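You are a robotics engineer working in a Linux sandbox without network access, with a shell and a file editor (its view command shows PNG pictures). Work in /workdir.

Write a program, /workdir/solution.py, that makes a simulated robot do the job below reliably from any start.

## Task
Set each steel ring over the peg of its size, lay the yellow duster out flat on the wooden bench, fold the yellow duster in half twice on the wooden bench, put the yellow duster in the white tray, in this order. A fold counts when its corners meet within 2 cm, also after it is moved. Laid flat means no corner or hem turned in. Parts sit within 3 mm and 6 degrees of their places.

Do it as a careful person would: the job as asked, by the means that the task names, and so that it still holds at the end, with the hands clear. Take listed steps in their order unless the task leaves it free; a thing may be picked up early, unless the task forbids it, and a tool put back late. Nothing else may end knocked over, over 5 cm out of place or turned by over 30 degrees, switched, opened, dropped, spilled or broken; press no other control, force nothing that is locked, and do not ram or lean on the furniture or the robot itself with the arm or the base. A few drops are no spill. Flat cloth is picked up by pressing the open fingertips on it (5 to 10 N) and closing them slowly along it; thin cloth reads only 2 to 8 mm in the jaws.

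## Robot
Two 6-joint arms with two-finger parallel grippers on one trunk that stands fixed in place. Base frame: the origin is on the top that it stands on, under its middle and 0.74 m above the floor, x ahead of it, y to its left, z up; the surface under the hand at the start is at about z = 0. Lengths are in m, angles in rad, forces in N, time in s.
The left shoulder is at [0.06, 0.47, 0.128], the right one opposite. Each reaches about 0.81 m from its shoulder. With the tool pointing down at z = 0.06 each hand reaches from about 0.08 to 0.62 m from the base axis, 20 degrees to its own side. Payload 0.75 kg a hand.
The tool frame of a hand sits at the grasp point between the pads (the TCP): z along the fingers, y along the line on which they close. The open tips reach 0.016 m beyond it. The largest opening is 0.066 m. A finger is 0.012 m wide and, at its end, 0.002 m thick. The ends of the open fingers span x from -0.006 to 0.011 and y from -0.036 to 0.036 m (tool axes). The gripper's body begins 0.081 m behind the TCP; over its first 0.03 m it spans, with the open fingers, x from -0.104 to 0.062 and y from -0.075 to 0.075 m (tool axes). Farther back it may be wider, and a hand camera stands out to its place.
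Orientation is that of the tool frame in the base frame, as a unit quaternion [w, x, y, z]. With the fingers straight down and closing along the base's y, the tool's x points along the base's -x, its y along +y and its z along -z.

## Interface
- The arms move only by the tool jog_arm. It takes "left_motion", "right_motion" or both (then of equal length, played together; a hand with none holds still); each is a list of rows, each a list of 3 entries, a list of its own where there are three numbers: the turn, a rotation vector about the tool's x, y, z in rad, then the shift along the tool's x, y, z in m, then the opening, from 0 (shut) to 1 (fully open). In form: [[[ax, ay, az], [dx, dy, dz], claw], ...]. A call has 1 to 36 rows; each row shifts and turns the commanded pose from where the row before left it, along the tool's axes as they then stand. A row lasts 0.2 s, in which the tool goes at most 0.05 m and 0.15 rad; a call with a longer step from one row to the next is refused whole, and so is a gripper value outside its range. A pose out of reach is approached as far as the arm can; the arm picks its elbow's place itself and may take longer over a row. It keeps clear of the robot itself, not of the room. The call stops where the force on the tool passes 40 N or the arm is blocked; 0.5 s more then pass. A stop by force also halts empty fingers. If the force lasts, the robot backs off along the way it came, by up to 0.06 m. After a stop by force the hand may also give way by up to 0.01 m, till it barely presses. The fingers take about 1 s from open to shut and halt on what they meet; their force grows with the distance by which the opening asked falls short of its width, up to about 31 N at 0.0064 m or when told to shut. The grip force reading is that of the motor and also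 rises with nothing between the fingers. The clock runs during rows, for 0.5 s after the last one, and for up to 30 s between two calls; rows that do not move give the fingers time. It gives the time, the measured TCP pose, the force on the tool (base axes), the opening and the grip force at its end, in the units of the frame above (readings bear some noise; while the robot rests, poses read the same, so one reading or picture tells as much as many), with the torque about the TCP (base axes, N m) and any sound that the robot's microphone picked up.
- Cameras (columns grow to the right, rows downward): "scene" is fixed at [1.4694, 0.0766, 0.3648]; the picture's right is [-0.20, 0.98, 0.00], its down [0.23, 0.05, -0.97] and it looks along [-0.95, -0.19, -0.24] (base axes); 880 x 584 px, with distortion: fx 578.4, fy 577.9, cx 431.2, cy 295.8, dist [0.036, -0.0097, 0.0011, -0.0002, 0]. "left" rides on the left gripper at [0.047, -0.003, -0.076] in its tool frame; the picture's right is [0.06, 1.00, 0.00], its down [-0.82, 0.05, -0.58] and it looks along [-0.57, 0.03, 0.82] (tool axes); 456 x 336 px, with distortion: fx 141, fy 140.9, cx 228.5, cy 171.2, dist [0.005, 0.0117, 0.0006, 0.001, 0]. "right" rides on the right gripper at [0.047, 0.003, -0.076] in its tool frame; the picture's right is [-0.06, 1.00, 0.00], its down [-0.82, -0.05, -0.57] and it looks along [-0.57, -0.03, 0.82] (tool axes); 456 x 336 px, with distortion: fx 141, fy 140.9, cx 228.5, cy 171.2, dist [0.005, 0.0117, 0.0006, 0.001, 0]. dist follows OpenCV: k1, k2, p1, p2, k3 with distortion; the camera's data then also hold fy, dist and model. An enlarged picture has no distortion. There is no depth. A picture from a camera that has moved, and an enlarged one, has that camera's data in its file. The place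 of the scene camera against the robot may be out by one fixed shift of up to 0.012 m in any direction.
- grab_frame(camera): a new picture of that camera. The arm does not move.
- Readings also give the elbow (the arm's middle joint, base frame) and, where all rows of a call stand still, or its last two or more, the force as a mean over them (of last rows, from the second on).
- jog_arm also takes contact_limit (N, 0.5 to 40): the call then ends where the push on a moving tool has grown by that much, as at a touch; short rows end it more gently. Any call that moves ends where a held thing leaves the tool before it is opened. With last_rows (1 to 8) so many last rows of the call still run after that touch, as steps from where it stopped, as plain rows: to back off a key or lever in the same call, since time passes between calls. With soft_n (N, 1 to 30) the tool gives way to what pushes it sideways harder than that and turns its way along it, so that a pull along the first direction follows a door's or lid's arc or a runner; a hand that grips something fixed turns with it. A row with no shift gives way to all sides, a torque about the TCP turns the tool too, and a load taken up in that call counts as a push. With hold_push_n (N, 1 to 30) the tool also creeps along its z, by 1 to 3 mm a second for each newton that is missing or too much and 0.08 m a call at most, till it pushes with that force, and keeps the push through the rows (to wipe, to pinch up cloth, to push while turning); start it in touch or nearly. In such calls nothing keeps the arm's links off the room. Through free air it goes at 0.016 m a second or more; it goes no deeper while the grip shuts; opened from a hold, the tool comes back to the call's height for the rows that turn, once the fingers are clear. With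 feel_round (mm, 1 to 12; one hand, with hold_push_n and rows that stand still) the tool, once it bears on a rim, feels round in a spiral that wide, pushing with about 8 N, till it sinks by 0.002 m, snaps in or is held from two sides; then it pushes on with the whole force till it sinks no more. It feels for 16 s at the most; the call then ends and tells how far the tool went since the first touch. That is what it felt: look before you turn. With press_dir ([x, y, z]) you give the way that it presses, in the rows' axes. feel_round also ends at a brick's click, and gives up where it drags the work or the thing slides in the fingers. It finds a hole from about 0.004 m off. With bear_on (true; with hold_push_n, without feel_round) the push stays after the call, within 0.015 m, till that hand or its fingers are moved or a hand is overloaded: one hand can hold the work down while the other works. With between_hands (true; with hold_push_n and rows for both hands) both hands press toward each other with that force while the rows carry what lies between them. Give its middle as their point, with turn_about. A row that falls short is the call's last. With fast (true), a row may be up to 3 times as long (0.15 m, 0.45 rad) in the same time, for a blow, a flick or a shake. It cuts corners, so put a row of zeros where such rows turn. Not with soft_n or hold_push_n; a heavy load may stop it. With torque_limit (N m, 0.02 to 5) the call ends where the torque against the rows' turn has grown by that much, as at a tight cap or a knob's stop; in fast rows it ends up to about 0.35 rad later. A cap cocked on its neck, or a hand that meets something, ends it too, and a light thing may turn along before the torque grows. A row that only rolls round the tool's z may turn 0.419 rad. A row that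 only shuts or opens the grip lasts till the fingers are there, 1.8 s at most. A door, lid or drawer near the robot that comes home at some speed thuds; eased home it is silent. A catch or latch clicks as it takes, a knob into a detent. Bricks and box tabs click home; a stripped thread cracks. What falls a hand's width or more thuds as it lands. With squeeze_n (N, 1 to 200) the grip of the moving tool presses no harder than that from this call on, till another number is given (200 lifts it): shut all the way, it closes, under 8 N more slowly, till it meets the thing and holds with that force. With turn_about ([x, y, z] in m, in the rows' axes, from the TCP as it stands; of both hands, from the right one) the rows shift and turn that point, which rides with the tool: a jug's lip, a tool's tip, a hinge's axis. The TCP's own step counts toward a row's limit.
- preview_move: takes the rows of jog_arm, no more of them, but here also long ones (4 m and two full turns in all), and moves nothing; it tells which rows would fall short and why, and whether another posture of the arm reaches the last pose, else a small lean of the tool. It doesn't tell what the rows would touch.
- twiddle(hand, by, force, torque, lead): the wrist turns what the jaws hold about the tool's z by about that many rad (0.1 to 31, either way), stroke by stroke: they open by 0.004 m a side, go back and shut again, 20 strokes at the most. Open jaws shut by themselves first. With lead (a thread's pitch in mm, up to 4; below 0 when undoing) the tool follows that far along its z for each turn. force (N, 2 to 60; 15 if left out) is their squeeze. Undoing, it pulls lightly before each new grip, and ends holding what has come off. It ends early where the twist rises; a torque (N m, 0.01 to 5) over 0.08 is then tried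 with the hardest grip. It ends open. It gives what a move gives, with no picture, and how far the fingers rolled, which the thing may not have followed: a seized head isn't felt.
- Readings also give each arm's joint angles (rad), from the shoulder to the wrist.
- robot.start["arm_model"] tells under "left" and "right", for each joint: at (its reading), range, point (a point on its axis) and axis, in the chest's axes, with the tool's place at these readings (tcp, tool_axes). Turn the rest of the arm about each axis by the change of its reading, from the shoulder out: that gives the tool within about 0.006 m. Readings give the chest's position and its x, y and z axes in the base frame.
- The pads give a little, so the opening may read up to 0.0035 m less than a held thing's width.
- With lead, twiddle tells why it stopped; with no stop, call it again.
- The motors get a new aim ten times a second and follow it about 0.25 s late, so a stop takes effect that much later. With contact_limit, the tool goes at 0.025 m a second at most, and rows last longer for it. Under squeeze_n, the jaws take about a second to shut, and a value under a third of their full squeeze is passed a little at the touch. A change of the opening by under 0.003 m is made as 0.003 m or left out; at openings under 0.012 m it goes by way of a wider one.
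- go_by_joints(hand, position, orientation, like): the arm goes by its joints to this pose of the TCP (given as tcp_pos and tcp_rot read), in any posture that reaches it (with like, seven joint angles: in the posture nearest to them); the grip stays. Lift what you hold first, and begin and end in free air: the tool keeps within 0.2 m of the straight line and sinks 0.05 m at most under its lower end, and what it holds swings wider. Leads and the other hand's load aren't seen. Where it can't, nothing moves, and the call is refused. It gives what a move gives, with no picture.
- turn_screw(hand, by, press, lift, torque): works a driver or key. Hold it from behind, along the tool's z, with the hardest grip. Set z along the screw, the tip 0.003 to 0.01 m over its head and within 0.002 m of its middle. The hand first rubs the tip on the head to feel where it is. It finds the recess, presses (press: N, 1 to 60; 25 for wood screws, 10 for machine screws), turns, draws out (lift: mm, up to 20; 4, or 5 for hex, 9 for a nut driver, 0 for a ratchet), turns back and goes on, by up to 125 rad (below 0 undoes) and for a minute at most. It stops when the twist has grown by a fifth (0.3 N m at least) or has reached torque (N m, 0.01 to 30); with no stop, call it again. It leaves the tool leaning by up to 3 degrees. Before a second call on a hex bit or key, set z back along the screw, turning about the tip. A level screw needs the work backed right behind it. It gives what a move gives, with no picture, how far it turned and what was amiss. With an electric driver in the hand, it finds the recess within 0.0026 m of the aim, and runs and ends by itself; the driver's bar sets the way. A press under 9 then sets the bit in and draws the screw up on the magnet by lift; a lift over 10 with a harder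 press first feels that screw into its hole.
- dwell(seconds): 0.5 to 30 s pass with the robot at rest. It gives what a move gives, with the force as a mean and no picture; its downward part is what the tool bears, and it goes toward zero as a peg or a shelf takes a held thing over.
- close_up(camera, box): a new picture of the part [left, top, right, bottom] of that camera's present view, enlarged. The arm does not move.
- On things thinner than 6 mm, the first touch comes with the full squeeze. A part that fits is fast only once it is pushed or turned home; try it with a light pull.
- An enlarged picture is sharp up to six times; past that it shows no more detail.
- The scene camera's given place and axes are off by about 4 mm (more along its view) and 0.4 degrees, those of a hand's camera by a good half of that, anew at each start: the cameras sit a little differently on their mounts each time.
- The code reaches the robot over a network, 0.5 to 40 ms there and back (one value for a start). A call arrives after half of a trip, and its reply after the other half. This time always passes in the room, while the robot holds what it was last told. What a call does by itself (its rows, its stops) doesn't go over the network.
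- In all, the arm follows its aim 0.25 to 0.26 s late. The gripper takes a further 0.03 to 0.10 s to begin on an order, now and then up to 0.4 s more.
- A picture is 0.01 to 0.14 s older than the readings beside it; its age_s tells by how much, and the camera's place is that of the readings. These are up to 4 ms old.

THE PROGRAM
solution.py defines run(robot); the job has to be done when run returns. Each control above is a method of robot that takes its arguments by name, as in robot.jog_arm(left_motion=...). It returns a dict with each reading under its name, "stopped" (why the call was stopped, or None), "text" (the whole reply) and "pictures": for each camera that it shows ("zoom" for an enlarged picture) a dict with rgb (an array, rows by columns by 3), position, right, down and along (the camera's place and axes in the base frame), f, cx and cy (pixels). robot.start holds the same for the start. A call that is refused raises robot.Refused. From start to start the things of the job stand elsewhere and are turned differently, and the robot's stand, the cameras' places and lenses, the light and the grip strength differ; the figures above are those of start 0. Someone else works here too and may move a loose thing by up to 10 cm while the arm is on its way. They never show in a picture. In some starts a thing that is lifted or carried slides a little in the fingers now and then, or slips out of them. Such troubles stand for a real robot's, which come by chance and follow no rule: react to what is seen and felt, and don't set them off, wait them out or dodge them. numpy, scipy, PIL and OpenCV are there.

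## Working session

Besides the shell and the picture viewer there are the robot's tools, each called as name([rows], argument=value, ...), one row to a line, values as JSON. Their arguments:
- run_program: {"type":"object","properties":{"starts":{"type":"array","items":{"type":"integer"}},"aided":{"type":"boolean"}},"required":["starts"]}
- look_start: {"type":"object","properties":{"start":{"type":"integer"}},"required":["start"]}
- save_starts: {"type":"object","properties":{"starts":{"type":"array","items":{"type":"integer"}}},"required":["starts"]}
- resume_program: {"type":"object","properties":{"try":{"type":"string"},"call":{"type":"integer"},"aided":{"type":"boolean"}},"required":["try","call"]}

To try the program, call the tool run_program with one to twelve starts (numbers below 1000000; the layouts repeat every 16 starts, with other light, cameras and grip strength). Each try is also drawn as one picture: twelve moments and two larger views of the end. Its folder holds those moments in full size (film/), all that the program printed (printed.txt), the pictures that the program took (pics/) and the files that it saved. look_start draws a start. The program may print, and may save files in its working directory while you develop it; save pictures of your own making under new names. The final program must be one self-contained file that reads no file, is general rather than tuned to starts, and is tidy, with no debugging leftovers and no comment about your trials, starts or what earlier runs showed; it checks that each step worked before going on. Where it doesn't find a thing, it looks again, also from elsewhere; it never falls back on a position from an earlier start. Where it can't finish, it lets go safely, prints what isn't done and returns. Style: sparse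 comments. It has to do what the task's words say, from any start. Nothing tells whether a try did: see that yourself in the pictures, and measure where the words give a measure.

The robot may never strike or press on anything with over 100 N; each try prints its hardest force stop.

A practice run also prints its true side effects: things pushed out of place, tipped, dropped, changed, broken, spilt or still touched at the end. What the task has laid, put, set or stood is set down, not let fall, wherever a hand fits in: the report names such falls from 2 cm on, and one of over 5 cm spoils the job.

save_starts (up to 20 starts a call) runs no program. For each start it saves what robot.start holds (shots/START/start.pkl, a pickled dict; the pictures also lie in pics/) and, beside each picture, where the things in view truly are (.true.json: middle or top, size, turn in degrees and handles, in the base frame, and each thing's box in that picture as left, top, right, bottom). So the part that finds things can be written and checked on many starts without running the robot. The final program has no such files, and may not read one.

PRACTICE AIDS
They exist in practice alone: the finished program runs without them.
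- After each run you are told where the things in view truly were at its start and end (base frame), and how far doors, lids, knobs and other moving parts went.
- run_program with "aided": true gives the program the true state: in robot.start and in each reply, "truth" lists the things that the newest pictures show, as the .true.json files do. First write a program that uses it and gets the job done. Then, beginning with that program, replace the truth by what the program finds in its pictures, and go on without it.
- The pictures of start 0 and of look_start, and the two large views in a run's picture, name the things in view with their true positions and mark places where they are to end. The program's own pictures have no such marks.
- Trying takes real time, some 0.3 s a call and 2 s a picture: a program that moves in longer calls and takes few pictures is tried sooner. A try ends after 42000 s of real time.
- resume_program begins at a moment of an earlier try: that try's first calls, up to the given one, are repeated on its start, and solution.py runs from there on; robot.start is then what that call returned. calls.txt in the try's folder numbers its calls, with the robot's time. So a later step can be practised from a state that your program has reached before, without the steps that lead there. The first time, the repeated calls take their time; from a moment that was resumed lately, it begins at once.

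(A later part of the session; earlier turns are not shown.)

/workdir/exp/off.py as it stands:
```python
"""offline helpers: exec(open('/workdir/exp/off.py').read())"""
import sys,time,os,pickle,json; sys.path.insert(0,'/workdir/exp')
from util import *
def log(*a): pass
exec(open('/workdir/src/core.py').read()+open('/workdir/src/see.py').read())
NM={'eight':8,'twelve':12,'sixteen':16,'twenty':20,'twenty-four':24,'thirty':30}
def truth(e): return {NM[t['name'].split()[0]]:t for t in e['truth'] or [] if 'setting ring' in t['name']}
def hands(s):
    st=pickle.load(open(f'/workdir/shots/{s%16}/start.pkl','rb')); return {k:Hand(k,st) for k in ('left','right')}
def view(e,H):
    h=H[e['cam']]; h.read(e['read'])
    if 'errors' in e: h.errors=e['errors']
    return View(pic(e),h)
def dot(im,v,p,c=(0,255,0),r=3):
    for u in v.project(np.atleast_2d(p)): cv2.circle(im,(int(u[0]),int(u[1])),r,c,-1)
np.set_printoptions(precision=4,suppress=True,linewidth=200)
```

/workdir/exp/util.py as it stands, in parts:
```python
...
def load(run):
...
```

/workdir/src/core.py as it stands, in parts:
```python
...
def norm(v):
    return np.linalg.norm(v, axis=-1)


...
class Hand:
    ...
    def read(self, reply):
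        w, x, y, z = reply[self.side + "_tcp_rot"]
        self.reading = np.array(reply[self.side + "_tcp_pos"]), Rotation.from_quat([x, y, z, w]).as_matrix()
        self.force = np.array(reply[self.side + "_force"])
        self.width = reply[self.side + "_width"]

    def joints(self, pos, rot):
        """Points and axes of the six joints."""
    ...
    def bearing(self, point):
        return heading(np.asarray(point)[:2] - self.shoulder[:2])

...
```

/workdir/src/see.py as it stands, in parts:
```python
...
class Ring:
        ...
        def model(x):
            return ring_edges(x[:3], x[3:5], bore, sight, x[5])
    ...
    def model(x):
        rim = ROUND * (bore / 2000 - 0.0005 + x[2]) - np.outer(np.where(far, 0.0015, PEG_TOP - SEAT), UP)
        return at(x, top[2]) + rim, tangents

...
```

```bash
cd /workdir
cat > /tmp/j.py <<'E'
exec(open('/workdir/exp/off.py').read())
st=pickle.load(open('shots/0/start.pkl','rb'))
print(st.keys()); m=st['arm_model']['left']; print({k:m[k] for k in ('at','range','axis')})
H=hands(24); rows=[]
import glob
def recs(p):
    o=[]
    with open(p,'rb') as f:
        while True:
            try:o.append(pickle.load(f))
            except Exception: return o
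for r in recs('runs/015_start24/moves.pkl')[::6]:
  for h in H.values():
    h.read(r['r']); pos,rot=h.reading; pts,ax=h.joints(pos,rot); n=h.now
    q4=np.arctan2(np.cross(ax[1],ax[4])@ax[3],ax[1]@ax[4]); q6=np.arctan2(np.cross(ax[4],rot[:,1])@ax[5],ax[4]@rot[:,1])
    print(h.side[0],np.array(r['r'][h.side+'_joint angles']),np.round([q4,q6,n[3]-h.bearing(n)],2))
for s in [16,17,18,19,20,21,22,23,24,25,27,28]:
    prev={}
    for e in load(f'010_start{s}'):
        for t in e['truth'] or []:
            if any(k in t['name'] for k in ('tray','stand','red kit','t-shirt')) or ('duster' in t['name'] and e['tag'][:3] in ('sur','spo','rin','peg','pla','sta','pil')):
                c=np.array(t['centre'])
                if t['name'] in prev and norm(c-prev[t['name']])>.02: print(s,e['t'],e['tag'],t['name'],prev[t['name']],c)
                prev[t['name']]=c
E
python3 /tmp/j.py; cat exp/mock.py | head -80
```

```text
dict_keys(['stopped', 'text', 'time', 'left_tcp_pos', 'left_tcp_rot', 'left_force', 'left_moment', 'left_width', 'left_finger_force', 'left_joint angles', 'left_elbow', 'right_tcp_pos', 'right_tcp_rot', 'right_force', 'right_moment', 'right_width', 'right_finger_force', 'right_joint angles', 'right_elbow', 'chest position', 'chest axes', 'pictures', 'arm_model'])
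{'at': [0.86376, 0.04835, 0.0, 1.39539, 0.00052, 1.71932, 0.8608], 'range': [[-3.05433, 3.05433], [-1.81514, 1.22173], [0.0, 0.0], [0.03491, 3.10669], [-3.05433, 3.05433], [-1.8326, 2.19911], [-3.05433, 3.05433]], 'axis': [[0.0, 0.0, -1.0], [0.7603, 0.6495, 0.0], [0.0, 0.0, 0.0], [0.7603, 0.6495, 0.0], [-0.6443, 0.7542, -0.1267], [0.7604, 0.6495, -0.0006], [0.0144, -0.0159, 0.9998]]}
l [ 0.735 -0.07   0.     1.321  0.271  1.688 -0.777] [-0.27  0.78 -0.68]
r [ 0.696 -0.284  0.     1.922 -0.045  1.552 -0.075] [-0.04 -0.08  0.11]
l [ 0.637  0.304  0.     1.904  0.103  0.918 -0.099] [-0.1   0.1   0.01]
r [0.993 0.709 0.    1.203 0.    1.237 0.215] [ 0.    0.22 -0.22]
l [ 1.262 -0.178  0.     2.347  0.051  0.988 -1.023] [-0.05  1.02 -0.96]
r [ 1.389  0.274  0.     1.805 -0.042  1.124 -0.998] [-0.04 -1.    1.04]
l [ 0.696  0.407  0.     1.656  0.082  1.054 -0.11 ] [-0.08  0.11 -0.04]
r [ 0.867  0.609  0.     1.326 -0.016  1.204 -0.031] [-0.02 -0.03  0.05]
l [ 0.712  0.435  0.     1.688  0.099  0.998 -0.093] [-0.1   0.09 -0.  ]
r [ 0.845  0.599  0.     1.374 -0.03   1.176  0.014] [-0.03  0.02  0.01]
l [ 0.972 -0.187  0.     1.696  0.22   1.391 -0.609] [-0.22  0.61 -0.47]
r [ 0.696 -0.283  0.     1.929 -0.042  1.548 -0.087] [-0.04 -0.09  0.12]
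l [0.813 0.553 0.    1.559 0.6   0.923 1.796] [-0.6  -1.8   2.34]
r [ 1.422  0.553  0.     1.541 -0.576  1.093  1.848] [-0.58  1.85 -1.37]
l [0.757 0.133 0.    2.066 0.321 1.318 0.518] [-0.32 -0.52  0.87]
r [ 1.606  0.89   0.     0.838 -0.278  1.031  0.436] [-0.28  0.44 -0.24]
l [ 1.538 -0.358  0.     2.33   0.033  1.145 -0.291] [-0.03  0.29 -0.25]
r [ 0.682 -0.293  0.     1.913 -0.023  1.548 -0.098] [-0.02 -0.1   0.11]
l [ 1.616 -0.154  0.     2.525 -0.131  0.735 -0.086] [ 0.13  0.09 -0.26]
r [ 0.681 -0.293  0.     1.913 -0.023  1.548 -0.098] [-0.02 -0.1   0.12]
l [ 0.066  1.115  0.     0.374  0.11   1.592 -0.709] [-0.11  0.71 -0.68]
r [ 0.681 -0.295  0.     1.911 -0.023  1.55  -0.099] [-0.02 -0.1   0.12]
"""Kinematic stand-in with a crude renderer for smoke tests: python3 exp/mock.py START"""
import sys, os, pickle, json, numpy as np, importlib.util, cv2
from scipy.spatial.transform import Rotation as Rot
class Refused(Exception): pass
NM={'eight':8,'twelve':12,'sixteen':16,'twenty':20,'twenty-four':24,'thirty':30}
OD=dict(zip((30,24,20,16,12,8),(.0534,.0473,.0423,.0373,.0322,.0272))); PP=dict(zip((30,24,20,16,12,8),(0,.0611,.1167,.1673,.2128,.2533)))
class Robot:
    Refused=Refused
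    def __init__(s,n):
        s.start=pickle.load(open(f'/workdir/shots/{n%16}/start.pkl','rb')); T={}
        for c in ('scene','left','right'):
            d=json.load(open(f'/workdir/shots/{n%16}/pics/000_{c}.true.json'))
            for t in (d if isinstance(d,list) else d.get('things',d)): T[t['name']]=t
        T.setdefault('ring stand',dict(name='ring stand',centre=[.53,-.3,.02]))
        s.start['truth']=list(T.values()); s.t=0; s.calls=0; s.pics=0; s.T=T
        s.rings={NM[t['name'].split()[0]]:t for t in T.values() if 'setting ring' in t['name']}; s.sy=[t for t in T.values() if 'ring stand' in t['name']][0]['centre'][1]
        s.p={h:np.array(s.start[h+'_tcp_pos']) for h in('left','right')}; s.R={}; s.w={h:.066 for h in s.p}; s.held={}; s.m={}
        for h in s.p:
            w,x,y,z=s.start[h+'_tcp_rot']; R=s.R[h]=Rot.from_quat([x,y,z,w]).as_matrix(); c=s.start['pictures'][h]
            s.m[h]=((c['position']-s.p[h])@R,R.T@np.c_[c['right'],c['down'],c['along']])
        s.cloth=np.array([t for t in T.values() if 'yellow duster' in t['name']][0]['own_corners'])
    def reply(s,**k):
        if all(t['centre'][2]>.03 for t in s.rings.values()) and not s.held:
            T=[t for t in s.T.values() if 'yellow duster' in t['name']][0]; y=s.sy+.37; T['own_corners']=[[.16,y-.14,0],[.445,y-.14,0],[.445,y+.14,0],[.16,y+.14,0]]; T['lies_open']=.9; T['centre']=[.3,y,0]; s.cloth=np.array(T['own_corners'])
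        r={a:b for a,b in s.start.items() if a!='pictures'}; r.update(time=s.t,stopped=None,text='',pictures={})
        for h in s.p:
            q=Rot.from_matrix(s.R[h]).as_quat(); r[h+'_tcp_pos']=s.p[h].tolist(); r[h+'_tcp_rot']=[q[3],*q[:3]]; r[h+'_width']=max(s.w[h],OD[s.held[h][0]]-.001 if h in s.held else .002)
        r.update(k); s.calls+=1; return r
    def jog_arm(s,left_motion=None,right_motion=None,**o):
        if left_motion and right_motion: assert len(left_motion)==len(right_motion)
        k=3 if o.get('fast') else 1; json.dumps([left_motion,right_motion,o])
        for h,m in (('left',left_motion),('right',right_motion)):
            if not m: continue
            assert 1<=len(m)<=36; n=len(m)
            for a,d,g in m:
                assert np.linalg.norm(d)<=.05*k and 0<=g<=1 and np.linalg.norm(a)<=.15*k,(a,d,g)
                s.p[h]=s.p[h]+s.R[h]@d; s.R[h]=s.R[h]@Rot.from_rotvec(a).as_matrix(); s.w[h]=g*.066
                w=s.p[h]-.2*s.R[h][:,2]-[.06,.47 if h=='left' else -.47,.128]
                if np.linalg.norm(w)>.607: print('FAR',h,s.p[h].round(3),np.linalg.norm(w).round(3),round(s.t,1))
                if h in s.held:
                    b,l=s.held[h]; c=s.p[h]+s.R[h]@l
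                    if s.w[h]>OD[b]: del s.held[h]; c[2]=.0333 if c[2]>.025 else .007
                    s.rings[b]['centre']=c.tolist()
                else:
                    for b,t in s.rings.items():
                        l=(t['centre']-s.p[h])@s.R[h]
                        if s.w[h]<OD[b] and np.linalg.norm(l-[0,0,.01])<.012: s.held[h]=(b,l)
        s.t+=n*.2+.5; return s.reply()
    def go_by_joints(s,**k): json.dumps(k); return s.reply()
    def dwell(s,seconds): s.t+=seconds; return s.reply()
    def close_up(s,camera,box):
        c=s.start['pictures'][camera]; H,W=c['rgb'].shape[:2]; assert 0<=box[0]<box[2]<=W and 0<=box[1]<box[3]<=H,box
        s.pics+=1
        if camera=='scene': return dict(pictures={'zoom':c},text='',stopped=None,truth=s.reply()['truth'])
        k=W/(box[2]-box[0]); f=c['f']*k; m=(np.array([c['cx'],c['cy']])-box[:2])*k; pos=s.p[camera]+s.R[camera]@s.m[camera][0]; R=s.R[camera]@s.m[camera][1]
        im=np.zeros((H,W,3),np.uint8); im[:]=(180,135,95); a=np.linspace(0,6.283,48); C=np.c_[np.cos(a),np.sin(a),0*a]
        def poly(P,col,hull=False):
            q=(np.array(P)-pos)@R
            if q[:,2].min()<.02: return
            u=((f*q[:,:2]/q[:,2:]+m)*16).astype(np.int32); cv2.fillPoly(im,[cv2.convexHull(u) if hull else u],col,cv2.LINE_AA,4)
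        for x in np.arange(.365,.69,.033): poly([[x,s.sy-.035,.01],[x+.034,s.sy-.035,.01],[x+.034,s.sy+.195,.01],[x,s.sy+.195,.01]],(130,75,78)); poly([[x,s.sy-.03,.026],[x+.034,s.sy-.03,.026],[x+.034,s.sy+.03,.026],[x,s.sy+.03,.026]],(200,140,85))
        if s.t<float(os.environ.get('TC',1e9)): poly(s.cloth*[1,1,0],(215,185,50),True)
        for b in OD: p=np.array([.41+PP[b],s.sy,0]); r=b/2000-.0005; poly(np.r_[p+C*r+[0,0,.0263],p+C*r+[0,0,.0415]],(70,70,72),True)
        for b,t in sorted(s.rings.items(),key=lambda x:x[1]['centre'][2]):
            p=np.array(t['centre'])+[0,0,.007]; poly(p+C*(OD[b]/2-.0004),(225,225,228)); poly(p+C*(b/2000+.0004),(90,70,60))
        im=np.clip(im+np.random.normal(0,2,im.shape),0,255).astype(np.uint8)
        return dict(text='',stopped=None,truth=s.reply()['truth'],pictures={'zoom':dict(rgb=im,position=pos.tolist(),right=R[:,0],down=R[:,1],along=R[:,2],f=f,cx=m[0],cy=m[1])})
if __name__=='__main__':
    import time
    for n in map(int,sys.argv[1:]):
        d=f'/tmp/mock/000_start{n}'; os.system(f'rm -rf {d}'); os.makedirs(d); os.chdir(d); t0=time.time()
        sp=importlib.util.spec_from_file_location('sol','/workdir/solution.py'); m=importlib.util.module_from_spec(sp); sp.loader.exec_module(m)
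        r=Robot(n); m.run(r); print(n,'time',round(r.t),'calls',r.calls,'pics',r.pics,'cpu',round(time.time()-t0),'rings',len(r.rings))Traceback (most recent call last):
  File "/tmp/j.py", line 22, in <module>
    c=np.array(t['centre'])
               ~^^^^^^^^^^
KeyError: 'centre'
```

```bash
cd /workdir && wc -l src/*.py exp/*.py && cat src/core.py
```

```text
   273 src/core.py
   152 src/core_old.py
    68 src/dev.py
   312 src/rings.py
   291 src/see.py
   151 src/see_old.py
    26 exp/cl0.py
    65 exp/cl1.py
    22 exp/e1.py
    22 exp/e2.py
    21 exp/e3.py
    36 exp/e4.py
   162 exp/e5.py
   174 exp/e6.py
    33 exp/fit0.py
    89 exp/lib0.py
    73 exp/mock.py
    14 exp/mockres.py
    16 exp/off.py
    28 exp/r1.py
     8 exp/r2.py
    22 exp/r3.py
    22 exp/res.py
    29 exp/util.py
    53 exp/x.py
  2162 total
import cv2
import numpy as np
from scipy.ndimage import gaussian_filter1d, maximum_filter
from scipy.optimize import least_squares
from scipy.spatial.transform import Rotation

UP = np.array([0.0, 0.0, 1.0])
DOWN = np.diag([-1.0, 1.0, -1.0])
TIP = 0.016
JAW = 0.066
UPPER_ARM, FOREARM, WRIST = 0.306, 0.3, 0.2
# Expected errors of an arm: six joint offsets, its base's shift, its camera's turn and shift.
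ARM_ERRORS = np.r_[[0.011] * 3, [0.035] * 3, [0.004] * 3, [0.005] * 3, [0.002] * 3]
# How far each joint rests from its command: by its load, and to either side by its friction.
SAG = np.array([0.0, 0.018, 0.003, 0.0, 0.004, 0.002])
PLAY = np.array([0.007, 0.022, 0.025, 0.02, 0.014, 0.013])


class Trouble(Exception):
    """A step could not be done."""


def turn(vector):
    return Rotation.from_rotvec(vector).as_matrix()


def turn_of(matrix):
    return Rotation.from_matrix(matrix).as_rotvec()


def norm(v):
    return np.linalg.norm(v, axis=-1)


def unit(v):
    return v / np.maximum(norm(v), 1e-9)[..., None]


def wrap(angle):
    return (angle + np.pi) % (2 * np.pi) - np.pi


def heading(v):
    return np.arctan2(v[1], v[0])


def level(angle):
    return np.array([np.cos(angle), np.sin(angle), 0.0])


def at(point, z):
    return np.array([point[0], point[1], z])


def moved(pose, shift):
    return np.r_[pose[:3] + shift, pose[3:]]


def axes_of(pose):
    """Tool axes of a pose [x, y, z, yaw, tilt, roll]; tilt points the fingers ahead."""
    return Rotation.from_euler("ZYX", [pose[3], -pose[4], pose[5]]).as_matrix() @ DOWN


def eye(distance, angle=0.09):
    """A point in the hand camera's clear view, in tool axes."""
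    return np.array([0.047 - distance * np.sin(angle), 0.0, distance * np.cos(angle) - 0.076])


class Hand:
    """One arm. Poses are true ones; `errors` ties them to what the motors read."""

    def __init__(self, side, start):
        self.side = side
        self.sign = 1 if side == "left" else -1
        self.shoulder = np.array(start["chest position"]) + start["arm_model"][side]["point"][1]
        self.errors = np.zeros(len(ARM_ERRORS))
        self.read(start)
        self.sent = self.reading
        self.grip = 1.0
        self.lens = start["pictures"][side]
        pos, rot = self.reading
        axes = np.c_[self.lens["right"], self.lens["down"], self.lens["along"]]
        self.mount = (self.lens["position"] - pos) @ rot, Rotation.from_matrix(rot.T @ axes).as_matrix()

    def read(self, reply):
        w, x, y, z = reply[self.side + "_tcp_rot"]
        self.reading = np.array(reply[self.side + "_tcp_pos"]), Rotation.from_quat([x, y, z, w]).as_matrix()
        self.force = np.array(reply[self.side + "_force"])
        self.width = reply[self.side + "_width"]

    def joints(self, pos, rot):
        """Points and axes of the six joints."""
        wrist = pos - WRIST * rot[:, 2]
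        span = wrist - self.shoulder
        side = level(heading(span) + np.pi / 2)
        lift = np.arccos(min(1.0, (UPPER_ARM ** 2 + span @ span - FOREARM ** 2) / (2 * UPPER_ARM * norm(span))))
        elbow = self.shoulder + UPPER_ARM * turn(-lift * side) @ unit(span)
        fore = unit(wrist - elbow)
        return (np.array([self.shoulder, self.shoulder, elbow, wrist, wrist, wrist]),
                np.array([UP, side, side, fore, unit(np.cross(fore, rot[:, 2])), rot[:, 2]]))

    def true(self, pos, rot):
        points, axes = self.joints(pos, rot)
        shifted = pos
        for point, axis, offset in zip(points[::-1], axes[::-1], self.errors[5::-1]):
            swing = turn(axis * offset)
            shifted, rot = point + swing @ (shifted - point), swing @ rot
        return shifted + self.errors[6:9], rot

    def as_read(self, pose):
        wanted = axes_of(pose)
        pos, rot = pose[:3], wanted
        for _ in range(3):
            true_pos, true_rot = self.true(pos, rot)
            pos, rot = pos + pose[:3] - true_pos, wanted @ true_rot.T @ rot
        return pos, rot

    def pose_of(self, reading):
        pos, rot = self.true(*reading)
        yaw, pitch, roll = Rotation.from_matrix(rot @ DOWN).as_euler("ZYX")
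        return np.r_[pos, self.bearing(pos) + wrap(yaw - self.bearing(pos)), -pitch, roll]

    @property
    def now(self):
        return self.pose_of(self.reading)

    @property
    def aim(self):
        return self.pose_of(self.sent)

    def camera(self, reading):
        pos, rot = self.true(*reading)
        return pos + rot @ (self.mount[0] + self.errors[12:]), rot @ turn(self.errors[9:12]) @ self.mount[1]

    def bearing(self, point):
        return heading(np.asarray(point)[:2] - self.shoulder[:2])

    def reaches(self, pose, spare=0.012):
        pos, rot = self.as_read(pose)
        points, axes = self.joints(pos, rot)
        return (norm(points[3] - self.shoulder) < UPPER_ARM + FOREARM - spare
                and points[2, 2] - self.shoulder[2] > 0.048 + spare
                and axes[3] @ axes[5] > np.cos(2.19 - 6 * spare))

    def pose(self, point, yaw=None, tilt=0.0, spot=(0.0, 0.0, 0.0), spare=0.012):
        """A pose with the tool's spot at the point, tilted further where the arm would not reach."""
        bearing = self.bearing(point)
        yaw = bearing if yaw is None else bearing + wrap(yaw - bearing)
        for extra in np.arange(0, 1.3, 0.04) * np.sign(np.cos(yaw - bearing)):
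            pose = np.r_[point, yaw, tilt + extra, 0.0]
            pose[:3] -= axes_of(pose) @ spot
            if self.reaches(pose, spare):
                return pose
        raise Trouble(f"the {self.side} hand does not reach {np.round(point, 2)}")

    def rates(self, pose):
        """Change of the pose with each joint."""
        points, axes = self.joints(*self.as_read(pose))
        angles = np.c_[UP, -level(pose[3] + np.pi / 2), -axes_of(pose)[:, 0]]
        return np.r_[np.cross(axes, pose[:3] - points).T, np.linalg.solve(angles, axes.T)]

    def row(self, pose, grip):
        """The row from the commanded pose to this one, drawn in where it lies beyond the arm's length."""
        last_pos, last_rot = self.sent
        pos, rot = self.as_read(pose)
        span = pos - WRIST * rot[:, 2] - self.shoulder
        furthest = np.sqrt(max(0.01, (UPPER_ARM + FOREARM - 0.0015) ** 2 - span[2] ** 2))
        pos = pos - max(0.0, norm(span[:2]) - furthest) * level(heading(span))
        self.sent, self.grip = (pos, rot), float(grip)
        return [turn_of(last_rot.T @ rot).tolist(), ((pos - last_pos) @ last_rot).tolist(), self.grip]


class Body:
    """Moves the hands, keeps track of their commanded poses and takes their pictures."""

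    def __init__(self, robot):
        self.robot = robot
        self.left = Hand("left", robot.start)
        self.right = Hand("right", robot.start)
        self.hands = (self.left, self.right)

    def other(self, hand):
        return self.right if hand is self.left else self.left

    def note(self, reply):
        for hand in self.hands:
            hand.read(reply)
        return reply

    def play(self, tracks, **options):
        """Runs {hand: [(pose, grip), ...]}, a row an entry. False if it did not run as asked."""
        for first in range(0, len(next(iter(tracks.values()))), 36):
            rows = {hand.side + "_motion": [hand.row(*step) for step in track[first:first + 36]]
                    for hand, track in tracks.items()}
            reply = self.note(self.robot.jog_arm(**rows, **options))
            dev_note(self, reply, rows, options)  # dev
            if reply["stopped"] or "out of reach" in reply["text"]:
                for hand in tracks:
                    hand.sent = hand.reading
                return False
        return True

    def move(self, goals, speed=0.22, grip=None, hold=0, **options):
        """Moves {hand: pose or list of poses} together on straight legs."""
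        paths = {hand: np.vstack([hand.aim, poses]) for hand, poses in goals.items()}
        tracks = {hand: [] for hand in goals}
        for leg in range(1, len(next(iter(paths.values())))):
            steps = [path[leg] - path[leg - 1] for path in paths.values()]
            rows = int(max(max(norm(step[:3]) / (0.2 * speed), norm(step[3:]) / 0.125) for step in steps)) + 1
            for hand, path in paths.items():
                opening = hand.grip if grip is None else min(1.0, grip / JAW)
                tracks[hand] += [(pose, opening) for pose in np.linspace(path[leg - 1], path[leg], rows + 1)[1:]]
        return self.play({hand: track + track[-1:] * hold for hand, track in tracks.items()}, **options)

    def shift(self, hand, shift, **options):
        return self.move({hand: moved(hand.aim, shift)}, **options)

    def travel(self, goals, height=0.09, **options):
        """Goes to {hand: pose} at no less than the height, and makes up for a stop on the way."""
        def raised(pose):
            return moved(pose, max(0.0, height - pose[2]) * UP)

        for _ in range(3):
            legs = {hand: [raised(hand.aim), raised(goal), goal] for hand, goal in goals.items()}
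            self.move(legs, **options)
            if all(norm((hand.now - goal)[:3]) < 0.03 for hand, goal in goals.items()):
                return
            for hand in goals:
                hand.sent = hand.reading
        raise Trouble("an arm is held up")

    def alone(self, hand, goal, height, **options):
        """Travels with one hand while the other gets out of the way."""
        other = self.other(hand)
        rest = other.pose(np.array([0.27, 0.3 * other.sign, 0.22]))
        if other.sign * other.aim[1] > 0.22:
            self.travel({hand: goal}, height, **options)
        elif hand.width < hand.grip * JAW + 0.005:
            self.travel({other: rest, hand: goal}, height, **options)
        else:
            self.travel({other: rest})
            self.travel({hand: goal}, height, **options)

    def ease(self, goals, tolerance, **options):
        """Comes down on {hand: pose} with each joint's friction taken up the way that a further descent needs."""
        leads, backs = {}, {}
        for hand, goal in goals.items():
            rates = hand.rates(goal)
            sinking = np.linalg.solve(rates, [0, 0, -1, 0, 0, 0])
            ways = np.where(sinking < -0.1, -1.0, 1.0)
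            leads[hand] = rates @ (ways * PLAY - SAG)
            backs[hand] = -rates @ (2.4 * ways * PLAY + 0.006 * sinking)
        for _ in range(3):
            self.move({hand: [goal + leads[hand] + share * backs[hand] for share in (1.2, 0.25)]
                       for hand, goal in goals.items()}, speed=0.14, **options)
            self.move({hand: goal + hand.aim - hand.now for hand, goal in goals.items()}, speed=0.05)
            leads = {hand: hand.aim - hand.now for hand in goals}
            for hand, goal in goals.items(): log('   ease', (hand.now - goal) * 1000)  # dev
            if all(norm((hand.now - goal)[:3] * [1, 1, 0.3]) < tolerance for hand, goal in goals.items()):
                return True
        return False

    def picture(self, hand, point, zoom):
        """An enlarged picture from the hand's camera, centred on the point as far as it can be."""
        pos, rot = hand.camera(hand.reading)
        local = (point - pos) @ rot
        size = np.array(hand.lens["rgb"].shape[1::-1])
        middle = hand.lens["f"] * local[:2] / max(local[2], 0.01) + [hand.lens["cx"], hand.lens["cy"]]
        corner = np.clip(middle - size / zoom / 2, 0, size - size / zoom)
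        box = np.r_[corner, corner + size / zoom].astype(int).tolist()
        reply = self.robot.close_up(camera=hand.side, box=box)
        dev_pic(reply, hand.side, box, self)  # dev
        return View(reply["pictures"]["zoom"], hand)
```

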